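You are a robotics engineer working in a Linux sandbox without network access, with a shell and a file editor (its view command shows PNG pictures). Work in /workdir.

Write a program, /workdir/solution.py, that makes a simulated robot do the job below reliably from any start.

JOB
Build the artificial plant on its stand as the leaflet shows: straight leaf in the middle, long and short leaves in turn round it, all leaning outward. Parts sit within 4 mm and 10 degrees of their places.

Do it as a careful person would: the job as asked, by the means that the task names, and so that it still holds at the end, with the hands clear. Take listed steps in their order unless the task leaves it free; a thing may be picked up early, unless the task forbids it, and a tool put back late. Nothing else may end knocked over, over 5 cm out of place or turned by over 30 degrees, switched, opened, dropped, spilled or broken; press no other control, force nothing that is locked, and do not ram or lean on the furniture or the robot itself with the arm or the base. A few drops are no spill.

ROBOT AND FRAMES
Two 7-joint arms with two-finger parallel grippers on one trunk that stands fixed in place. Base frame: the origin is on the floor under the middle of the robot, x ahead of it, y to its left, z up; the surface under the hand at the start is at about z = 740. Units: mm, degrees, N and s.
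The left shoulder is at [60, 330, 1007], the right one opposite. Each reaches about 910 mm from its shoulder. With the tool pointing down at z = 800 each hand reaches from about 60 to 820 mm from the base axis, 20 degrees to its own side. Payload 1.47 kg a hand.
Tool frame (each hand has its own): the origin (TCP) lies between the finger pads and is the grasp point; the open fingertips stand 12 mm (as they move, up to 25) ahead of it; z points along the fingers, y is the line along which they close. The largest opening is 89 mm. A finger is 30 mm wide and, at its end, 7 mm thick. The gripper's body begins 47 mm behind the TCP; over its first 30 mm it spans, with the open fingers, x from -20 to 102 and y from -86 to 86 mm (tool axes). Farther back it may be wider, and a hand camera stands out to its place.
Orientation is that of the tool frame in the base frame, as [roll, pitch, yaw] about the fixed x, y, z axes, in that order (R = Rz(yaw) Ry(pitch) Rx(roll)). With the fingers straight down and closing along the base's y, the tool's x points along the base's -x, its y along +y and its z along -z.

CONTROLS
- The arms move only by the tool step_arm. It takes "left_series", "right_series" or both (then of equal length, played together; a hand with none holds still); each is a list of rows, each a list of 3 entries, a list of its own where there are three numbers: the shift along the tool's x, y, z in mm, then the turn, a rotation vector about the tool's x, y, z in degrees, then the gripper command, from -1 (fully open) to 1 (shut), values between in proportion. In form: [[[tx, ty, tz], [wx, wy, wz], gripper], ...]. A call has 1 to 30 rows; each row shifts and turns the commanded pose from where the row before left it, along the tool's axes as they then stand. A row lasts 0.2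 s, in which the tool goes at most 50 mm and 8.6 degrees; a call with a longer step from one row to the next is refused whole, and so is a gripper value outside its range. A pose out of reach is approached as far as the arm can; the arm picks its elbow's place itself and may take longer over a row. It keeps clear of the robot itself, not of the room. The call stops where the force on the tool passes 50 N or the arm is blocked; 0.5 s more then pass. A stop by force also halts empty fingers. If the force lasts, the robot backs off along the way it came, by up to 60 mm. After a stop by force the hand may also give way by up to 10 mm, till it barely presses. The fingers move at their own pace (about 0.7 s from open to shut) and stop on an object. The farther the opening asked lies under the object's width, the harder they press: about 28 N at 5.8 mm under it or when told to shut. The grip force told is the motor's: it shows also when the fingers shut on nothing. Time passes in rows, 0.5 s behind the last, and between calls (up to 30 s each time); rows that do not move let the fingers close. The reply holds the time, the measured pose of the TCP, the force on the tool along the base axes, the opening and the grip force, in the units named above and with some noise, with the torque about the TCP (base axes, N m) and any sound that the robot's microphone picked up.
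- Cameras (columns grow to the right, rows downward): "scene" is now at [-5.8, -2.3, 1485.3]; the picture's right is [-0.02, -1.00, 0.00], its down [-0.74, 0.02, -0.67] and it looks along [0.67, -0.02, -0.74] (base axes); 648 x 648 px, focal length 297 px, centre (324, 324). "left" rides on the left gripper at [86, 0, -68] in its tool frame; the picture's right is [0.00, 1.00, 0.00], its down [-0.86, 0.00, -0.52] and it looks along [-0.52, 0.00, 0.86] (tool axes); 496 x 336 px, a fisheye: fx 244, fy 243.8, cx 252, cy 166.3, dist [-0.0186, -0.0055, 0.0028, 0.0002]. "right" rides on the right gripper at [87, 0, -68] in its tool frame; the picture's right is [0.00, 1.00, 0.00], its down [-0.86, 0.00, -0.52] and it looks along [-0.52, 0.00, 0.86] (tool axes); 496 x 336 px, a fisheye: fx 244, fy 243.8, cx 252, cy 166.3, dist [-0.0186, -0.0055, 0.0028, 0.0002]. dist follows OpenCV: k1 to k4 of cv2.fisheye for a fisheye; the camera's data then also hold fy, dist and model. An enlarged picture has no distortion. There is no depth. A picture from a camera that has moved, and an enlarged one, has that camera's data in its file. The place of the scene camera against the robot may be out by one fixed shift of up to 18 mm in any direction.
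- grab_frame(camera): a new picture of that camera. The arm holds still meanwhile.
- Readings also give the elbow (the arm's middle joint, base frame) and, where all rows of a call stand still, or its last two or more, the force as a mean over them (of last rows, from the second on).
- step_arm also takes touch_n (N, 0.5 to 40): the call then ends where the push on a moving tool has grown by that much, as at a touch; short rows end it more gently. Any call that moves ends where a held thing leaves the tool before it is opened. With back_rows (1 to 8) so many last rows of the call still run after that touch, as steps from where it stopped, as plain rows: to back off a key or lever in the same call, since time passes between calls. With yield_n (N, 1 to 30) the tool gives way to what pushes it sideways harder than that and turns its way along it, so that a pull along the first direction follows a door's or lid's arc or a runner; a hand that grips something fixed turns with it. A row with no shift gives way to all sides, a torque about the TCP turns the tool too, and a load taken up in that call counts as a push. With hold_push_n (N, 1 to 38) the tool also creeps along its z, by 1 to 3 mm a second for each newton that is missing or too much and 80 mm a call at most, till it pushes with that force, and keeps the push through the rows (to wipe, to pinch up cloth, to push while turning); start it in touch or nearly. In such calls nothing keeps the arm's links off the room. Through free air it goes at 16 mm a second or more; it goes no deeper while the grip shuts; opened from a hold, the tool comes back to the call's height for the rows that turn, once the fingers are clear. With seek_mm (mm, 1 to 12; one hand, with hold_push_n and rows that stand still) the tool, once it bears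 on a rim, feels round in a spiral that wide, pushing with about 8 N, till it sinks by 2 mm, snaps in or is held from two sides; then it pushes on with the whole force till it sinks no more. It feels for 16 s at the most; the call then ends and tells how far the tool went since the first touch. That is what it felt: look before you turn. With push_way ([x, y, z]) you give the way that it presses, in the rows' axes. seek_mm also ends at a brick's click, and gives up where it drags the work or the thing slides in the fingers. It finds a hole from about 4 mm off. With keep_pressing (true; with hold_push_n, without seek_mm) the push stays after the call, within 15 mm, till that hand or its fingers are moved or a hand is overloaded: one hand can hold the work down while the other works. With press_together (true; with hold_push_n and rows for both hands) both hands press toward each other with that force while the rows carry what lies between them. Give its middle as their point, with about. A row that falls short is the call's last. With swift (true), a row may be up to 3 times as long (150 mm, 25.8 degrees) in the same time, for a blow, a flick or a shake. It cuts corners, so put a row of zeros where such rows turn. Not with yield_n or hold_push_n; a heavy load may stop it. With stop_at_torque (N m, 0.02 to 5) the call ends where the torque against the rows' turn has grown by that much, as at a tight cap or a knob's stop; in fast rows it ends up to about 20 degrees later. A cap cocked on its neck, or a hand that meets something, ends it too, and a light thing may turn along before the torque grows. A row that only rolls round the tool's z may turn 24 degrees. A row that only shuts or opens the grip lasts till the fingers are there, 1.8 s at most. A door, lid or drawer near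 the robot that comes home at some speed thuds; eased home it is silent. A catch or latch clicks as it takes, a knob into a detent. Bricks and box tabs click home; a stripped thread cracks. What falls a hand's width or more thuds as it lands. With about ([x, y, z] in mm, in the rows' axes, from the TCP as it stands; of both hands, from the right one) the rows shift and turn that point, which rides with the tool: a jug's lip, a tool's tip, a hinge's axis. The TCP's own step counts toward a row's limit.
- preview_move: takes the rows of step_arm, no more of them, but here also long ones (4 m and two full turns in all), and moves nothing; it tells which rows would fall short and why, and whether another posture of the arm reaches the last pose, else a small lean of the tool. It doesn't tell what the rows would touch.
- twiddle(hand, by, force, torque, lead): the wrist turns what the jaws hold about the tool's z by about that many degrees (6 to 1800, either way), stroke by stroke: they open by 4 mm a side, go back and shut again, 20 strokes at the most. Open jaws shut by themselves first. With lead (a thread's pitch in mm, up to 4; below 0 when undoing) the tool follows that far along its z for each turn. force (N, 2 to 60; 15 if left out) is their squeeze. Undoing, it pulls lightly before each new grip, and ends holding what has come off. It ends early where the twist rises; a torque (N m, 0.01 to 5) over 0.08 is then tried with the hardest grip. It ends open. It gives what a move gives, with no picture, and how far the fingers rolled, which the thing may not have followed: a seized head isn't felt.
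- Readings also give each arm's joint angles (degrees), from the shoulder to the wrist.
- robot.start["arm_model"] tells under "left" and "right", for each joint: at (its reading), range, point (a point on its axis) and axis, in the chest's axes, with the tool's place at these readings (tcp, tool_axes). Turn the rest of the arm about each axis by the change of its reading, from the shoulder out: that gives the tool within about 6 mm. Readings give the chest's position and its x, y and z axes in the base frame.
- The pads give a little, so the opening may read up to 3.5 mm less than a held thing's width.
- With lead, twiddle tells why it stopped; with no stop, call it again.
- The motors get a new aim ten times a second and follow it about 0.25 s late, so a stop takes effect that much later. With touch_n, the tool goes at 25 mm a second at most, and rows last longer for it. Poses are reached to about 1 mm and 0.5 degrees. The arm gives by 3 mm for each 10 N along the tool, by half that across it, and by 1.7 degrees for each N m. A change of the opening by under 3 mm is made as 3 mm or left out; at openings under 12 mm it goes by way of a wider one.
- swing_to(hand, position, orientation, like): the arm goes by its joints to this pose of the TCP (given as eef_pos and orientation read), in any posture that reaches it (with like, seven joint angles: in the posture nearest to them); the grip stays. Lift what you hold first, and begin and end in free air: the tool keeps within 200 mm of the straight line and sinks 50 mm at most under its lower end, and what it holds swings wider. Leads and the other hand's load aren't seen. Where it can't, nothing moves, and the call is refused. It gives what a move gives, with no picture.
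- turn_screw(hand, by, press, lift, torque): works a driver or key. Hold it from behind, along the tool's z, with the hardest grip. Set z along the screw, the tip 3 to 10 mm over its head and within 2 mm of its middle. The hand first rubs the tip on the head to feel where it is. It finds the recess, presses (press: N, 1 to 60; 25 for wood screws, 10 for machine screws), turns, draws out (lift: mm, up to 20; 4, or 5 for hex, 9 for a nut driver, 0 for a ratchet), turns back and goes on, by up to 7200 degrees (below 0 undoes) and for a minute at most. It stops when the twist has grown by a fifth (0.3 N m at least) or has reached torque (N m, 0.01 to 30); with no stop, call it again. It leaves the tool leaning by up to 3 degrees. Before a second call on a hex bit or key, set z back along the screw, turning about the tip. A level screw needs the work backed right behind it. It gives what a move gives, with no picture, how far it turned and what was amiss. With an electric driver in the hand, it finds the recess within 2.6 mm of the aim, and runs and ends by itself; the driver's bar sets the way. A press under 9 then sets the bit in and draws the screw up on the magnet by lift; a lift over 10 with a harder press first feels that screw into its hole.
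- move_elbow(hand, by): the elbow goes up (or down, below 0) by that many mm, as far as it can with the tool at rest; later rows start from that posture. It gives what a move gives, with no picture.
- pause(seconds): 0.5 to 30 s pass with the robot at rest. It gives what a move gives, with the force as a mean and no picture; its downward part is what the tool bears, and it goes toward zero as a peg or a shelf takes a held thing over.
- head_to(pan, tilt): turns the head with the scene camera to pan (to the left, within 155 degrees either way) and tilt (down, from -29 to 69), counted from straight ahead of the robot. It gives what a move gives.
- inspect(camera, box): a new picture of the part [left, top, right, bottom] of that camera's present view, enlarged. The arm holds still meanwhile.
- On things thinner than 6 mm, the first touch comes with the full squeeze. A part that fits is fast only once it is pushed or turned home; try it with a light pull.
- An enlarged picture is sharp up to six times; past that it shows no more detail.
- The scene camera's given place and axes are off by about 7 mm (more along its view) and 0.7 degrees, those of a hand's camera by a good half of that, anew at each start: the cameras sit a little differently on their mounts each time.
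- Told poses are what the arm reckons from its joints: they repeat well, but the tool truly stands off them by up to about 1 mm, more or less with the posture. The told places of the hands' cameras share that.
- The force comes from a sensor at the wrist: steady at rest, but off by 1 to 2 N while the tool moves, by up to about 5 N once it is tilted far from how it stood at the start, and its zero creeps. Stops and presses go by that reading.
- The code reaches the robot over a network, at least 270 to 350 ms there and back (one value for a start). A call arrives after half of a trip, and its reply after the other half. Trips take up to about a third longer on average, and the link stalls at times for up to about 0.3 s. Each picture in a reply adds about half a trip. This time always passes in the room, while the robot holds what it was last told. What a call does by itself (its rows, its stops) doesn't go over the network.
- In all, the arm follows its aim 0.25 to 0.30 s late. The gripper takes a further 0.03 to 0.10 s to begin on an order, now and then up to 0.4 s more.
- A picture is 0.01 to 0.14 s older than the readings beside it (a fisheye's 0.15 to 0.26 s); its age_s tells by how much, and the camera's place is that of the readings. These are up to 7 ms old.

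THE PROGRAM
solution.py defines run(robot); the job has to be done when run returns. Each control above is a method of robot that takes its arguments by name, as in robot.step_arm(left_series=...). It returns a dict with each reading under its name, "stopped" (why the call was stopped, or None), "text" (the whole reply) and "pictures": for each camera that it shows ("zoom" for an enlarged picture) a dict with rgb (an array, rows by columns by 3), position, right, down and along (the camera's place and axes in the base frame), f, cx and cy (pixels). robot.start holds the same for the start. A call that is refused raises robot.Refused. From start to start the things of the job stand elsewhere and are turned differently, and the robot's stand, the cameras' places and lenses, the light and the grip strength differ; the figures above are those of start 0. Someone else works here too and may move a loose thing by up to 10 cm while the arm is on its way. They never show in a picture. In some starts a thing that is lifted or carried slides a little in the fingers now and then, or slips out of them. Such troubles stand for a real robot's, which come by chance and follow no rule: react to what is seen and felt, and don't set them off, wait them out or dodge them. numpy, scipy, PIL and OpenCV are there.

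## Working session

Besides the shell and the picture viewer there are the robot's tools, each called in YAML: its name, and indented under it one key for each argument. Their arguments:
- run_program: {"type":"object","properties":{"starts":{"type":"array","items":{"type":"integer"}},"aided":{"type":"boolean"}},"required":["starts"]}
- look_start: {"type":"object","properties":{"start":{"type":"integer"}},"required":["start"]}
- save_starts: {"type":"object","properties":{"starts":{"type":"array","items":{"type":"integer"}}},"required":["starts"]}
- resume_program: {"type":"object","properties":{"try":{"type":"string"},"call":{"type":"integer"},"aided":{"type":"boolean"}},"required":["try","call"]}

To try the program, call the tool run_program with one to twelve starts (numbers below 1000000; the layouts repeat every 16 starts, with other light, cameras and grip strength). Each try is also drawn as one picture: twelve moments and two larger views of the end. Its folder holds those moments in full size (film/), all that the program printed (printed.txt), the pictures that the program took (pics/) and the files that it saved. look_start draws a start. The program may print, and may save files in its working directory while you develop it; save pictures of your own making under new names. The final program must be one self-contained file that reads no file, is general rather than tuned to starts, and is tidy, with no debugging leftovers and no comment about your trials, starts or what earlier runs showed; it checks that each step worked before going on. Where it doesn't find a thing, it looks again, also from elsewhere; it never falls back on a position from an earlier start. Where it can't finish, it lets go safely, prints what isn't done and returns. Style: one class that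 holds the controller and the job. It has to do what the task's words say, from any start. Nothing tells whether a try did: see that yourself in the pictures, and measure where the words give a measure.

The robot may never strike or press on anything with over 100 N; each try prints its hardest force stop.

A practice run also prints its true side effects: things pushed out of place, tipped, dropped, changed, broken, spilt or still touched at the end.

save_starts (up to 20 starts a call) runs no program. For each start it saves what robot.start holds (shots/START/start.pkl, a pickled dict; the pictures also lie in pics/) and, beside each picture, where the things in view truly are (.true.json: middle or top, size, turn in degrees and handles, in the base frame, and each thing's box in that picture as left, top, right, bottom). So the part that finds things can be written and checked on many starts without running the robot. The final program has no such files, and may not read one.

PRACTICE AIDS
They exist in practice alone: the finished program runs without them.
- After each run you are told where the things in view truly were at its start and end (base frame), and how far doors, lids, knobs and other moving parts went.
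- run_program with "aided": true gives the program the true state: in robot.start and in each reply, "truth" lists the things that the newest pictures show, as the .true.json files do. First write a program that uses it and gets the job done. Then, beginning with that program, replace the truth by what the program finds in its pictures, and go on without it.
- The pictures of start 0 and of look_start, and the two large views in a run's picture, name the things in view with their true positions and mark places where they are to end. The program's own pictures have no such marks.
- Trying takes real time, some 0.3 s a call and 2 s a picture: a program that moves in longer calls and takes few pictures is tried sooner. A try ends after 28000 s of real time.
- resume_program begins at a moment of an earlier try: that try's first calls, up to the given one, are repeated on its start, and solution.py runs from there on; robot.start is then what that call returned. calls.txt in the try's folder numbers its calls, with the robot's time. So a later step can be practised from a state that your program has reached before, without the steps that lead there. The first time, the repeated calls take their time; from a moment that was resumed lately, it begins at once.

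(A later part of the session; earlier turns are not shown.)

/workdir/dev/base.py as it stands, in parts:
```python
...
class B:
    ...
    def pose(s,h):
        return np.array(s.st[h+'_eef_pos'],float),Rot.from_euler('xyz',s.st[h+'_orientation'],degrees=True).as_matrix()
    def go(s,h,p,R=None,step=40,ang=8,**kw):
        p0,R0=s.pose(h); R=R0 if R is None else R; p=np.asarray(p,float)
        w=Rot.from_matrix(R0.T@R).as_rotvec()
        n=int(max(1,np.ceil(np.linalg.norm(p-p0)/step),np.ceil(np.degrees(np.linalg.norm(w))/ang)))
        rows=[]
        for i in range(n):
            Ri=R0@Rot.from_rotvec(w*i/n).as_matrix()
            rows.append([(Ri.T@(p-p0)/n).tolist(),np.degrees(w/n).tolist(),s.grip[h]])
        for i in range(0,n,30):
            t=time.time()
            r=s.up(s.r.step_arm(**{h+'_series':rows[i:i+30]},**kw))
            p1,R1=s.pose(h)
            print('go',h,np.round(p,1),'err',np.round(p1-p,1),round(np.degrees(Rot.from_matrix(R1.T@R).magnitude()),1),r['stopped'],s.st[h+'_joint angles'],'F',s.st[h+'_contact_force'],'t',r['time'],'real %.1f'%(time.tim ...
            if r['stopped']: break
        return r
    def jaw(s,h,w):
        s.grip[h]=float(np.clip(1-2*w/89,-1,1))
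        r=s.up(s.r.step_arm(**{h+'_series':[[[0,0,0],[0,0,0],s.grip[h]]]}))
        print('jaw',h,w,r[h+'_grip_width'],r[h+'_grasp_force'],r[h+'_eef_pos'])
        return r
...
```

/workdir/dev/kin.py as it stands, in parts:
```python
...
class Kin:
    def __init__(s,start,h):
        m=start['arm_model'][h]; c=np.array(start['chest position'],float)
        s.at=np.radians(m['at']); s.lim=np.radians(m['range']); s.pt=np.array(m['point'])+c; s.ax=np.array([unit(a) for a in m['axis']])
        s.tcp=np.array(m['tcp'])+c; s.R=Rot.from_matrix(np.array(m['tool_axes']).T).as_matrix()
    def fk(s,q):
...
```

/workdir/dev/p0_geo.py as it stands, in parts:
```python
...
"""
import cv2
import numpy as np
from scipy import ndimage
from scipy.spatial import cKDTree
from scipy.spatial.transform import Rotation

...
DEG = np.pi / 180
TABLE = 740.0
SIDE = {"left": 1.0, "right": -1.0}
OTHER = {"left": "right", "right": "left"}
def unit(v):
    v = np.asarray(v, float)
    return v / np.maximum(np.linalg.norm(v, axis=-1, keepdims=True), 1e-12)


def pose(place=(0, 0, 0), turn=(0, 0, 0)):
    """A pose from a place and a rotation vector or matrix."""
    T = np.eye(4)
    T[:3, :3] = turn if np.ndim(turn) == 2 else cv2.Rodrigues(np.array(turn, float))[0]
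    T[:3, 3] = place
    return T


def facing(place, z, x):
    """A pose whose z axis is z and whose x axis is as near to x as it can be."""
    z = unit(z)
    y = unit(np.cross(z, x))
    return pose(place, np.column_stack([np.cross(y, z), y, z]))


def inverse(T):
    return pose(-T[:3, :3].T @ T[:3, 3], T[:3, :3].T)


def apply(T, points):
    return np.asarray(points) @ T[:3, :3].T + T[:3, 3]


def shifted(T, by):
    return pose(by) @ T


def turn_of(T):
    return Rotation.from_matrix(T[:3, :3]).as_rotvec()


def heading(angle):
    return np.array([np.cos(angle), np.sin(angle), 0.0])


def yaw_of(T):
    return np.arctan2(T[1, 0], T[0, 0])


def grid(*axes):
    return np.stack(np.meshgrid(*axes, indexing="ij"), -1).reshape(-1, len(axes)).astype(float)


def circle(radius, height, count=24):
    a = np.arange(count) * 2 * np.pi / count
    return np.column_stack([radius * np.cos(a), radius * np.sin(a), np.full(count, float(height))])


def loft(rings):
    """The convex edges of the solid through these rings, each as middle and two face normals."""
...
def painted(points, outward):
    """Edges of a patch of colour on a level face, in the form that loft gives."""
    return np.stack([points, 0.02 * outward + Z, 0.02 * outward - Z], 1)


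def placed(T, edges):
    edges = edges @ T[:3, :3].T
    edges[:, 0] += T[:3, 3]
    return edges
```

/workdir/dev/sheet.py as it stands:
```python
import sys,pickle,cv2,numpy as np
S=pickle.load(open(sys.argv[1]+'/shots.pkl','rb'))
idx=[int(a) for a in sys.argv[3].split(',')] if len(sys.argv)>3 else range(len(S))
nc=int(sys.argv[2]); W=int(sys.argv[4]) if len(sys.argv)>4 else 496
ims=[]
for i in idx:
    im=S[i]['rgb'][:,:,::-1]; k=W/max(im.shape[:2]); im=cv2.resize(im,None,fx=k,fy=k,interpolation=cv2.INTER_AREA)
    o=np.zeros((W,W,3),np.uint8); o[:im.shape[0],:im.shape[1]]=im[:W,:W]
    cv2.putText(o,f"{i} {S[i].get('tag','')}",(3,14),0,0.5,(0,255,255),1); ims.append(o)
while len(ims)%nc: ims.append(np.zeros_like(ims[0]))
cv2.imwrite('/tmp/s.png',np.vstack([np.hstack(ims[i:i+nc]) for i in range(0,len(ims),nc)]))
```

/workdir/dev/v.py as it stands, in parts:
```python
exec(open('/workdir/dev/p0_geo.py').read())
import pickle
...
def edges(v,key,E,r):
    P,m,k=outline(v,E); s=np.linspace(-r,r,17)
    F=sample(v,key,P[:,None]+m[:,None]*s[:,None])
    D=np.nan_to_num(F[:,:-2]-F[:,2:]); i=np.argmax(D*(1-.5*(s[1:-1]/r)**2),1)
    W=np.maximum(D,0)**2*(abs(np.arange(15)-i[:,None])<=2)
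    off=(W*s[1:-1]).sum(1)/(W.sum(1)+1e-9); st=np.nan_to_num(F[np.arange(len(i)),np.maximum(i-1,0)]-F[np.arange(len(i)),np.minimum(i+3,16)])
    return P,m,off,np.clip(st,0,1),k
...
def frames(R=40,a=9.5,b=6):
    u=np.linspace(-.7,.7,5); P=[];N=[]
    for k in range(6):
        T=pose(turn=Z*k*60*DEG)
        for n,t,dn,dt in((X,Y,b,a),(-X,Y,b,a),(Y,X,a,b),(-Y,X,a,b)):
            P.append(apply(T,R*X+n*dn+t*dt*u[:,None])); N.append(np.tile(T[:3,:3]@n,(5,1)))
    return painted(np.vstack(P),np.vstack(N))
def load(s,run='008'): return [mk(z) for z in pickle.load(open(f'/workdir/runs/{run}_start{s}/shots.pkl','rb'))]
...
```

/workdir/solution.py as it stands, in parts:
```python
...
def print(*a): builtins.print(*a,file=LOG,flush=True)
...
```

```bash
cd /workdir; python - <<'E'
s=open('dev/p0_geo.py').read()
s=s.replace('''import cv2
import numpy as np
from scipy import ndimage
from scipy.spatial import cKDTree
''','''from types import SimpleNamespace

import cv2
import numpy as np
from scipy import ndimage
from scipy.interpolate import CubicSpline
from scipy.optimize import least_squares
from scipy.sparse.csgraph import dijkstra
from scipy.spatial import cKDTree
from scipy.spatial.distance import cdist
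''')
s=s.replace('''def apply(T, points):
    return np.asarray(points) @ T[:3, :3].T + T[:3, 3]
''','''def apply(T, points):
    return np.asarray(points) @ T[:3, :3].T + T[:3, 3]


def carried(poses, balls):
    """Balls, each as middle and radius, as they lie at each of these poses."""
    middles = balls[:, :3] @ poses[..., :3, :3].swapaxes(-1, -2) + poses[..., None, :3, 3]
    return as_balls(middles, balls[:, 3])


def as_balls(middles, radius):
    return np.concatenate([middles, (np.zeros(np.shape(middles)[:-1]) + radius)[..., None]], -1)
''')
s=s.replace('''    return Rotation.from_matrix(T[:3, :3]).as_rotvec()
''','''    return Rotation.from_matrix(T[..., :3, :3]).as_rotvec()


def apart(A, B):
    """The distance and the angle between two poses."""
    return np.linalg.norm(A[:3, 3] - B[:3, 3]), np.linalg.norm(turn_of(inverse(A) @ B))


def between(A, B, shares):
    turn = turn_of(inverse(A) @ B)
    return np.array([shifted(A, k * (B - A)[:3, 3]) @ pose(turn=k * turn) for k in shares])
''')
open('dev/p0_geo.py','w').write(s)
E
cat > dev/p1_shapes.py <<'E'


BLADES = {"short": (114.8, 15.0, 17.4, 20.8), "long": (159.8, 16.3, 15.0, 14.2), "straight": (184.7, 15.8, 0.0, 0.0)}
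WIDTHS = CubicSpline([0, 0.1, 0.2, 0.35, 0.5, 0.65, 0.8, 0.9, 1], [0.465, 0.635, 0.787, 0.946, 1, 0.937, 0.728, 0.485, 0.02])
PEG = 23.0
SLOT_RADIUS = 40.0
SOCKET_HEIGHT = 18.0
DISC_HEIGHT = 25.0
SEATS = {"pot": ("stand", 39.3), "weight": ("pot", 5.0), "disc": ("pot", 87.0)}


def midrib(kind, share):
    """The pose on a blade's middle line at this share of its length, z toward the tip."""
    top, _, lean, curl = BLADES[kind]
    return facing([0, lean * share + curl * share ** 2, 12 + (top - 12) * share], [0, lean + 2 * curl * share, top - 12], X)


def oblong(half_x, half_y, height, count=3):
    along, ones = np.linspace(-1, 1, count, endpoint=False), np.ones(count)
    return np.column_stack([half_x * np.r_[ones, -along, -ones, along], half_y * np.r_[along, ones, -along, -ones],
                            np.full(4 * count, float(height))])


def lathe(radii, heights, levels, count=24):
    return [circle(np.interp(h, heights, radii), h, count) for h in np.linspace(heights[0], heights[-1], levels)]


def wire(start, end, levels):
    return [apply(facing(start, end - start, Y + 0.01), ring)
            for ring in lathe([2.8, 2.8], [0, np.linalg.norm(end - start)], levels, 8)]


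def shape(colour, solids, extra=()):
    """What the cameras look for (edges in a colour) and what the arms keep clear of (a cloud of points)."""
    return SimpleNamespace(colour=colour, edges=np.concatenate([loft(rings) for rings in solids]),
                           cloud=np.vstack([np.reshape(rings, (-1, 3)) for rings in [*solids, *extra]]))


def leaf_shape(kind):
    """A leaf with its origin where the peg meets the collar, z along the peg and y the way it leans."""
    if kind == "straight":
        peg = [circle(2.4, -22.7, 12)] + lathe([3.9, 3.9], [-21.2, 0], 7, 12)
    else:
        peg = [oblong(5.6, 2.0, height) for height in np.linspace(-PEG, 0, 8)]
    across = np.array([1, 0.5, 0, -0.5, -1, -1, -0.5, 0, 0.5, 1])
    blade = []
    for share in np.linspace(0, 1, 33):
        half = BLADES[kind][1] * WIDTHS(share)
        section = np.column_stack([half * across, np.repeat([0.45, -0.45], 5) - 0.16 * half * across ** 2, 0 * across])
        blade.append(apply(midrib(kind, share), section))
    return shape("green", [peg, lathe([7.45, 7.45, 4.5], [0, 14, 22], 9, 16), blade])


def stand_shape():
    """The stand with its origin on the table and x toward a leg."""
    hub, wires = 36.5 * Z, []
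    for way in map(heading, np.arange(3) * 120 * DEG):
        wires += [wire(hub + 52 * way, end, 10) for end in (hub, 63.5 * way + 67 * Z, 78.6 * way + 3 * Z)]
    ring = circle(52, 36.5, 18)
    return shape("dark", wires + [wire(a, b, 4) for a, b in zip(ring, np.roll(ring, 1, 0))])


def disc_shape():
    """The disc with its origin in its top face and x toward a slot; it is known by the slots' frames."""
    body = shape("green", [lathe([58, 58], [-DISC_HEIGHT, 0], 4, 48), lathe([10.5, 10.5], [0, SOCKET_HEIGHT], 4, 12)],
                 [circle(radius, 0, radius) for radius in (20, 30, 40, 50)])
    along = np.linspace(-0.7, 0.7, 5)[:, None]
    frame = np.concatenate([painted(SLOT_RADIUS * X + out * far + along * side, np.tile(out, (5, 1)))
                            for out, far, side in ((X, 5.95, 9.45 * Y), (-X, 5.95, 9.45 * Y),
                                                   (Y, 9.45, 5.95 * X), (-Y, 9.45, 5.95 * X))])
    body.edges = np.concatenate([placed(pose(turn=k * 60 * DEG * Z), frame) for k in range(6)])
    return body


SHAPES = {
    "stand": stand_shape(),
    "pot": shape("red", [lathe([50.2, 54, 57.6, 62.3, 64.5, 65.8], [0, 20, 40, 60, 78, 97.6], 13, 48)]),
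    "weight": shape("grey", [lathe([45, 45], [0, 22], 4, 48), lathe([10, 10], [22, 52], 7, 16)],
                    [circle(radius, 22, radius) for radius in (20, 28, 36)]),
    "disc": disc_shape(),
    **{kind: leaf_shape(kind) for kind in BLADES},
}

OPEN = 89.0
CAMERA = pose([86.5, 0, -68], np.column_stack([Y, unit([-0.855, 0, -0.52]), unit([-0.52, 0, 0.855])]))
MAST = as_balls(grid([-30], [0], np.arange(760, 1560, 50)), 50)


def fingertip(opening):
    """How far the fingertips stand ahead of the TCP."""
    return np.sqrt(55 ** 2 - (opening / 2 - 10) ** 2) - 29.8


def gripper(opening):
    """The hand as balls in the tool frame."""
    pad, tip = opening / 2, fingertip(opening)
    finger = [[x, pad + y, tip, 0] for x in (-15, 15) for y in (0, 7)]
    for back, radius, count in ((3.5, 3.5, 5), (10, 5, 4), (19, 7, 3), (30, 9, 3), (44, 14, 1)):
        finger += [[x, pad + radius, tip - back, radius] for x in np.linspace(radius - 15, 15 - radius, count)]
    finger += [[0, pad + 18, tip - 61, 17], [0, pad / 2 + 38, tip / 2 - 76, 22], [0, 20, -74, 25], [0, 16, -112, 38]]
    body = [[0, 0, -150, 44], [0, 0, -190, 46], [0, 0, -235, 50], [86, 0, -68, 28], [82, 0, -92, 26], [55, 0, -125, 22]]
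    return np.vstack([finger, np.multiply(finger, [1, -1, 1, 1]), body])
E
cat > dev/p2_arm.py <<'E'


class Planter:
    """The controller of the two arms and their cameras, and the job."""

    def __init__(self, robot):
        self.robot = robot
        self.state = dict(robot.start)
        self.random = np.random.default_rng(0)
        self.arms = {hand: self.arm_model(hand) for hand in SIDE}
        self.opening = {hand: OPEN for hand in SIDE}
        self.mount = {hand: np.eye(4) for hand in SIDE}
        self.things = {}
        self.floor = TABLE

    # Kinematics

    def arm_model(self, hand):
        model, chest = self.state["arm_model"][hand], np.array(self.state["chest position"])
        axes = unit(model["axis"])
        return SimpleNamespace(at=np.radians(model["at"]), range=np.radians(model["range"]), axes=axes,
                               points=model["point"] + chest, crosses=np.cross(np.eye(3), axes[:, None]),
                               tool=facing(model["tcp"] + chest, model["tool_axes"][2], model["tool_axes"][0]))

    def tool(self, hand):
        turn = Rotation.from_euler("xyz", self.state[hand + "_orientation"], degrees=True)
        return pose(self.state[hand + "_eef_pos"], turn.as_matrix())

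    def joints(self, hand):
        return np.radians(self.state[hand + "_joint angles"])

    def links(self, hand, postures):
        """The tool's pose and each joint's point and axis, for each of these postures."""
        arm, T, points, axes = self.arms[hand], np.tile(np.eye(4), (len(postures), 1, 1)), [], []
        joint = T.copy()
        for point, axis, cross, angle in zip(arm.points, arm.axes, arm.crosses, (postures - arm.at).T[..., None, None]):
            points.append(T[:, :3, :3] @ point + T[:, :3, 3])
            axes.append(T[:, :3, :3] @ axis)
            joint[:, :3, :3] = np.eye(3) + np.sin(angle) * cross + (1 - np.cos(angle)) * (cross @ cross)
            joint[:, :3, 3] = point - joint[:, :3, :3] @ point
            T = T @ joint
        return T @ arm.tool, np.stack(points, 1), np.stack(axes, 1)

    def solve(self, hand, goals, postures):
        """Elbow-up postures for these tool poses, from first guesses, and the strain of each (infinite: out of reach)."""
        q, miss, busy = np.array(postures), np.zeros(len(goals)), np.arange(len(goals))
        free = np.arange(7) != 2
        for _ in range(45):
            T, points, axes = self.links(hand, q[busy])
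            error = np.hstack([(goals[busy] - T)[:, :3, 3] / 200, turn_of(goals[busy] @ T.swapaxes(1, 2) * 0 + np.pad(
                goals[busy, :3, :3] @ T[:, :3, :3].swapaxes(1, 2), ((0, 0), (0, 1), (0, 1))))])
            J = np.concatenate([np.cross(axes, T[:, None, :3, 3] - points) / 200, axes], 2) * free[:, None]
            step = (J @ np.linalg.solve(J.swapaxes(1, 2) @ J + 0.002 * np.eye(6), error[..., None]))[..., 0]
            q[busy] += step * np.minimum(1, 0.4 / (abs(step).max(1, keepdims=True) + 1e-9))
            q[:, 3] = np.maximum(q[:, 3], 24 * DEG)
            miss[busy] = np.linalg.norm(error, axis=1) * 200
            busy = busy[miss[busy] > 0.2]
            if not len(busy):
                break
        q = (q + np.pi) % (2 * np.pi) - np.pi
        low, high = self.arms[hand].range.T
        low = np.maximum(low, np.radians([-120, -90, -180, 22, -150, 2, -180]))
        high = np.minimum(high, np.radians([120, 110, 180, 172, 150, 160, 180]))
        margin = np.minimum(q - low, high - q)
        strain = 3 * np.exp(-abs(margin) / (15 * DEG)).sum(1) + 0.2 * abs(q[:, 4])
        return q, np.where((miss < 0.5) & (margin.min(1) > 4 * DEG), strain, np.inf)

    def plan(self, hand, tracks):
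        """Postures along each track of tool poses, and each track's worst strain."""
        count = len(tracks)
        guesses = np.radians([[0, 0, 0, 100, roll, 70, 0] for roll in (0, 90, -90)]).repeat(count, 0)
        goals, arm = np.tile(tracks[:, 0], (3, 1, 1)), self.arms[hand]
        wrist = goals[:, :3, 3] - 247 * goals[:, :3, 2] - arm.points[0]
        guesses[:, 0] = np.arctan2(wrist[:, 1], wrist[:, 0]) * arm.axes[0, 2]
        q, strain = self.solve(hand, goals, guesses)
        best = strain.reshape(3, count).argmin(0) * count + np.arange(count)
        postures, strain = [q[best]], strain[best]
        for k in range(1, tracks.shape[1]):
            q, more = self.solve(hand, tracks[:, k], postures[-1])
            strain = np.where(abs(q - postures[-1]).max(1) < 70 * DEG, np.maximum(strain, more), np.inf)
            postures.append(q)
        return np.stack(postures, 1), strain

    # Clearance

    def cloud(self, name):
        return apply(self.things[name].T, self.things[name].shape.cloud)

    def hand_balls(self, hand):
        """The hand and what it holds, in the tool frame."""
        loads = [as_balls(apply(thing.hold, thing.shape.cloud[::7]), 2) for thing in self.things.values() if thing.hand == hand]
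        return np.vstack([gripper(self.opening[hand]), *loads])

    def arm_balls(self, hand, postures):
        _, points, axes = self.links(hand, postures)
        shoulder, upper, elbow, wrist = (points[:, k] for k in (1, 2, 3, 5))
        bend = wrist + axes[:, 4] * ((elbow - wrist) * axes[:, 4]).sum(1, keepdims=True)
        middles = [shoulder + k * (upper - shoulder) for k in (0.4, 0.7)] + [elbow]
        middles += [bend + k * (wrist - bend) for k in np.linspace(0.1, 1, 6)]
        return as_balls(np.stack(middles, 1), np.array([70, 70, 75, 65, 60, 55, 55, 55, 62]))

    def body(self, hand, posture=None):
        """The whole arm as balls, in its present posture or in the one given."""
        postures = np.array([self.joints(hand) if posture is None else posture])
        tool = self.tool(hand) if posture is None else self.links(hand, postures)[0][0]
        return np.vstack([carried(tool, gripper(self.opening[hand])), self.arm_balls(hand, postures)[0]])

    def room(self, hand, skip=(), other=None, table=True):
        """A function that gives each set of balls its least gap to the things, the table and the rest of the robot."""
        clouds = [self.cloud(name) for name, thing in self.things.items() if name not in skip and thing.hand != hand]
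        tree = cKDTree(np.vstack(clouds + [np.zeros((1, 3))]))
        bases = [as_balls(arm.points[0] - grid([0], [0], [0, 100, 200]), 75) for arm in self.arms.values()]
        robot = np.vstack([self.body(OTHER[hand]) if other is None else other, MAST, *bases])

        def gap(balls):
            middles = balls[..., :3].reshape(-1, 3)
            near = np.minimum(tree.query(middles, distance_upper_bound=150)[0], (cdist(middles, robot[:, :3]) - robot[:, 3]).min(1))
            if table:
                near = np.minimum(near, middles[:, 2] - np.where(abs(middles[:, 1]) > 720, TABLE + 280, self.floor))
            return (near.reshape(balls.shape[:-1]) - balls[..., 3]).min(-1)
        return gap

    def posture_gap(self, hand, postures, gap):
        tools = self.links(hand, postures)[0]
        return np.minimum(gap(carried(tools, self.hand_balls(hand))), gap(self.arm_balls(hand, postures)))

    # Motion

    def note(self, reply):
        self.state.update(reply)
        for thing in self.things.values():
            if thing.hand:
                thing.T = self.tool(thing.hand) @ thing.hold
        return reply["stopped"]

    def follow(self, hand, poses, stride=35.0, **options):
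        """Leads the tool through these poses; tells whether it got to the last."""
        now, rows = self.tool(hand), []
        for goal in poses:
            distance, angle = apart(now, goal)
            count = int(max(distance / stride, angle / (8 * DEG))) + 1
            for then in between(now, goal, np.arange(1, count + 1) / count):
                step, now = inverse(now) @ then, then
                rows.append([step[:3, 3].tolist(), np.degrees(turn_of(step)).tolist(), 1 - 2 * self.opening[hand] / OPEN])
        for first in range(0, len(rows), 30):
            if self.note(self.robot.step_arm(**{hand + "_series": rows[first:first + 30]}, **options)):
                return False
        distance, angle = apart(self.tool(hand), poses[-1])
        return distance < 5 and angle < 3 * DEG

    def move(self, hand, goal, stride=35.0, **options):
        return self.follow(hand, [goal], stride, **options)

    def jaws(self, hand, opening):
        """Sets the opening and tells the width reached."""
        self.opening[hand] = opening
        self.note(self.robot.step_arm(**{hand + "_series": [[[0, 0, 0], [0, 0, 0], 1 - 2 * opening / OPEN]]}))
        return self.state[hand + "_grip_width"]

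    def route(self, hand, goal):
        """The corners of a way through joint space to this posture, with as much room as can be had."""
        start, gap = self.joints(hand), self.room(hand)
        spread = np.radians([25, 20, 0, 20, 25, 20, 30]) * self.random.uniform(0.2, 1.2, (90, 1))
        nodes = start + np.clip(self.random.uniform(-0.3, 1.3, (90, 1)), 0, 1) * (goal - start)
        nodes += spread * (self.random.normal(size=(90, 7)) - [0, 0.8, 0, 0, 0, 0, 0])
        low, high = np.radians([[-115, -85, -90, 35, -145, 12, -170], [115, 100, 90, 165, 145, 150, 170]])
        nodes = np.vstack([start, goal, np.clip(nodes, low, high)])
        gaps, checked = self.posture_gap(hand, nodes, gap), {}
        weights = np.array([1, 1, 0.5, 0.8, 0.5, 0.5, 0.3])
        for margin in (45, 20, 8):
            needs = np.minimum(margin, gaps - 3)
            usable = (gaps > margin) | (np.arange(len(nodes)) < 2)
            lengths = (cdist(nodes * weights, nodes * weights) + 0.15) * np.outer(usable, usable)
            for _ in range(60):
                way, before = [1], dijkstra(lengths, indices=0, return_predecessors=True)[1]
                while way[0] > 0:
                    way.insert(0, before[way[0]])
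                if way[0] < 0:
                    break
                for a, b in zip(way, way[1:]):
                    if (a, b) not in checked:
                        checked[a, b] = self.posture_gap(hand, self.sweep(nodes[a], nodes[b], 2 * DEG), gap)
                    steps = np.arange(len(checked[a, b]))
                    if (checked[a, b] < np.minimum(margin, np.minimum(needs[a] + 2 * steps, needs[b] + 2 * steps[::-1]))).any():
                        lengths[a, b] = 0
                        break
                else:
                    return nodes[way[1:]]
        return None

    @staticmethod
    def sweep(start, end, stride):
        return np.linspace(start, end, int(abs(end - start).max() / stride) + 2)

    def travel(self, hand, posture, goal=None):
        """Takes the arm round everything known to this posture, and the tool to its exact pose if one is given."""
        for _ in range(2):
            corners = self.route(hand, posture)
            if corners is None:
                continue
            for corner in corners:
                poses = self.links(hand, self.sweep(self.joints(hand), corner, 6 * DEG))[0][1:]
                if not self.follow(hand, poses) and self.state["stopped"]:
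                    return False
                if abs(self.joints(hand) - corner).max() > 40 * DEG or apart(self.tool(hand), poses[-1])[0] > 10:
                    if not self.swing(hand, corner):
                        break
            else:
                return goal is None or self.move(hand, goal)
        return False

    def swing(self, hand, posture):
        T = self.links(hand, posture[None])[0][0]
        angles = np.degrees([np.arctan2(T[2, 1], T[2, 2]), -np.arcsin(T[2, 0]), yaw_of(T)])
        try:
            return not self.note(self.robot.swing_to(hand=hand, position=T[:3, 3].tolist(), orientation=angles.tolist(),
                                                     like=np.degrees(posture).tolist()))
        except self.robot.Refused:
            return False

    def reach(self, hand, goal):
        postures, strain = self.plan(hand, goal[None, None])
        return np.isfinite(strain[0]) and self.travel(hand, postures[0, 0])

    def park(self, hand):
        goal = facing([340, 470 * SIDE[hand], 1150], -Z, X)
        return apart(self.tool(hand), goal)[0] < 20 or self.reach(hand, goal)
E
python - <<'E'
p='/workdir/dev/p2_arm.py'; s=open(p).read()
s=s.replace('''            error = np.hstack([(goals[busy] - T)[:, :3, 3] / 200, turn_of(goals[busy] @ T.swapaxes(1, 2) * 0 + np.pad(
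                goals[busy, :3, :3] @ T[:, :3, :3].swapaxes(1, 2), ((0, 0), (0, 1), (0, 1))))])
''','''            error = np.hstack([(goals[busy] - T)[:, :3, 3] / 200, turn_of(goals[busy, :3, :3] @ T[:, :3, :3].swapaxes(1, 2))])
''')
open(p,'w').write(s)
E
cat > /tmp/t.py <<'E'
import pickle,time
for p in('p0_geo','p1_shapes','p2_arm'): exec(open(f'/workdir/dev/{p}.py').read())
np.set_printoptions(suppress=True,precision=1,linewidth=160)
for k,v in SHAPES.items(): print(k,v.edges.shape,v.cloud.shape)
for s in (0,13):
  P=Planter(SimpleNamespace(start=pickle.load(open(f'/workdir/shots/{s}/start.pkl','rb'))))
  for h in SIDE:
    print(apart(P.links(h,P.joints(h)[None])[0][0],P.tool(h)))
    G=np.array([[facing([x,y,800],-Z,heading(a))] for x,y,a in grid([300,500,700,750,800],[-100,330*SIDE[h]],np.arange(0,6.2,.3))])
    t=time.time(); q,st=P.plan(h,G); print(time.time()-t,np.isfinite(st).reshape(10,-1).sum(1),st.reshape(10,-1).min(1))
    P.floor=980
    q,st=P.plan(h,facing([340, 470 * SIDE[h], 1150], -Z, X)[None,None]); t=time.time(); print(np.degrees(P.route(h,q[0,0])),time.time()-t)
E
python /tmp/t.py; python -c "import scipy,cv2,numpy;print(scipy.__version__,cv2.__version__,numpy.__version__)"
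```

```text
stand (1512, 3, 3) (1296, 3)
pot (960, 3, 3) (624, 3)
weight (368, 3, 3) (388, 3)
disc (120, 3, 3) (380, 3)
short (670, 3, 3) (570, 3)
long (670, 3, 3) (570, 3)
straight (662, 3, 3) (570, 3)
(np.float64(0.2514372594344907), np.float64(0.00154533173213691))
0.0488591194152832 [20  0 20 20  0 20  0 20  0  0] [0.4 inf 0.2 0.6 inf 0.2 inf 0.4 inf inf]
1.16.1 4.12.0 2.3.5AttributeError: 'NoneType' object has no attribute 'degrees'

The above exception was the direct cause of the following exception:

Traceback (most recent call last):
  File "/tmp/t.py", line 12, in <module>
    q,st=P.plan(h,facing([340, 470 * SIDE[h], 1150], -Z, X)[None,None]); t=time.time(); print(np.degrees(P.route(h,q[0,0])),time.time()-t)
                                                                                              ~~~~~~~~~~^^^^^^^^^^^^^^^^^^^
TypeError: loop of ufunc does not support argument 0 of type NoneType which has no callable degrees method
```

```bash
cd /workdir; python - <<'E'
p='/workdir/dev/p2_arm.py'; s=open(p).read()
s=s.replace('''[shoulder + k * (upper - shoulder) for k in (0.4, 0.7)] + [elbow]''','''[shoulder + 0.75 * (upper - shoulder), elbow]''')
s=s.replace('np.array([70, 70, 75, 65, 60, 55, 55, 55, 62])','np.array([65, 75, 65, 60, 55, 55, 55, 62])')
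s=s.replace('[0, 100, 200]), 75)','[0, 100, 200]), 70)')
open(p,'w').write(s)
E
python /tmp/t.py; python dev/sheet.py runs/008_start3 6 $(python - <<'E'
import pickle
S=pickle.load(open('/workdir/runs/008_start3/shots.pkl','rb'))
i=[k for k,z in enumerate(S) if z['tag']=='cement weight'][:6]; j=[k for k,z in enumerate(S) if z['tag']=='clay pot'][:3]; l=[k for k,z in enumerate(S) if z['tag'][:5]=='three'][:3]
print(','.join(map(str,i+j+l)))
E
) 260
```

```text
stand (1512, 3, 3) (1296, 3)
pot (960, 3, 3) (624, 3)
weight (368, 3, 3) (388, 3)
disc (120, 3, 3) (380, 3)
short (670, 3, 3) (570, 3)
long (670, 3, 3) (570, 3)
straight (662, 3, 3) (570, 3)
(np.float64(0.2514372594344907), np.float64(0.00154533173213691))
0.049178123474121094 [20  0 20 20  0 20  0 20  0  0] [0.4 inf 0.2 0.6 inf 0.2 inf 0.4 inf inf]
[[-26.6 -29.2   0.  114.   -0.   95.2 -26.6]] 0.009800434112548828
(np.float64(0.39856370826061804), np.float64(0.0023544343219255104))
0.04348897933959961 [20  0 20 20 20 20  0 20  0  0] [1.6 inf 0.4 0.6 0.3 0.2 inf 0.4 inf inf]
[[-26.6 -29.2   0.  114.    0.   95.2 -26.6]] 0.008827686309814453
(np.float64(0.3732935593546831), np.float64(0.0005177217680248199))
0.04899930953979492 [20  0 20 20  0 20  0 20  0  0] [0.4 inf 0.2 0.6 inf 0.2 inf 0.4 inf inf]
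[[-26.6 -29.2   0.  113.9   0.   95.2 -26.6]] 0.008361577987670898
(np.float64(0.5758472274440748), np.float64(0.0018885259725665556))
0.04377627372741699 [20  0 20 20 20 20  0 20  0  0] [1.6 inf 0.4 0.6 0.3 0.2 inf 0.4 inf inf]
[[-26.5 -29.2   0.  113.9   0.   95.2 -26.5]] 0.008018255233764648
```

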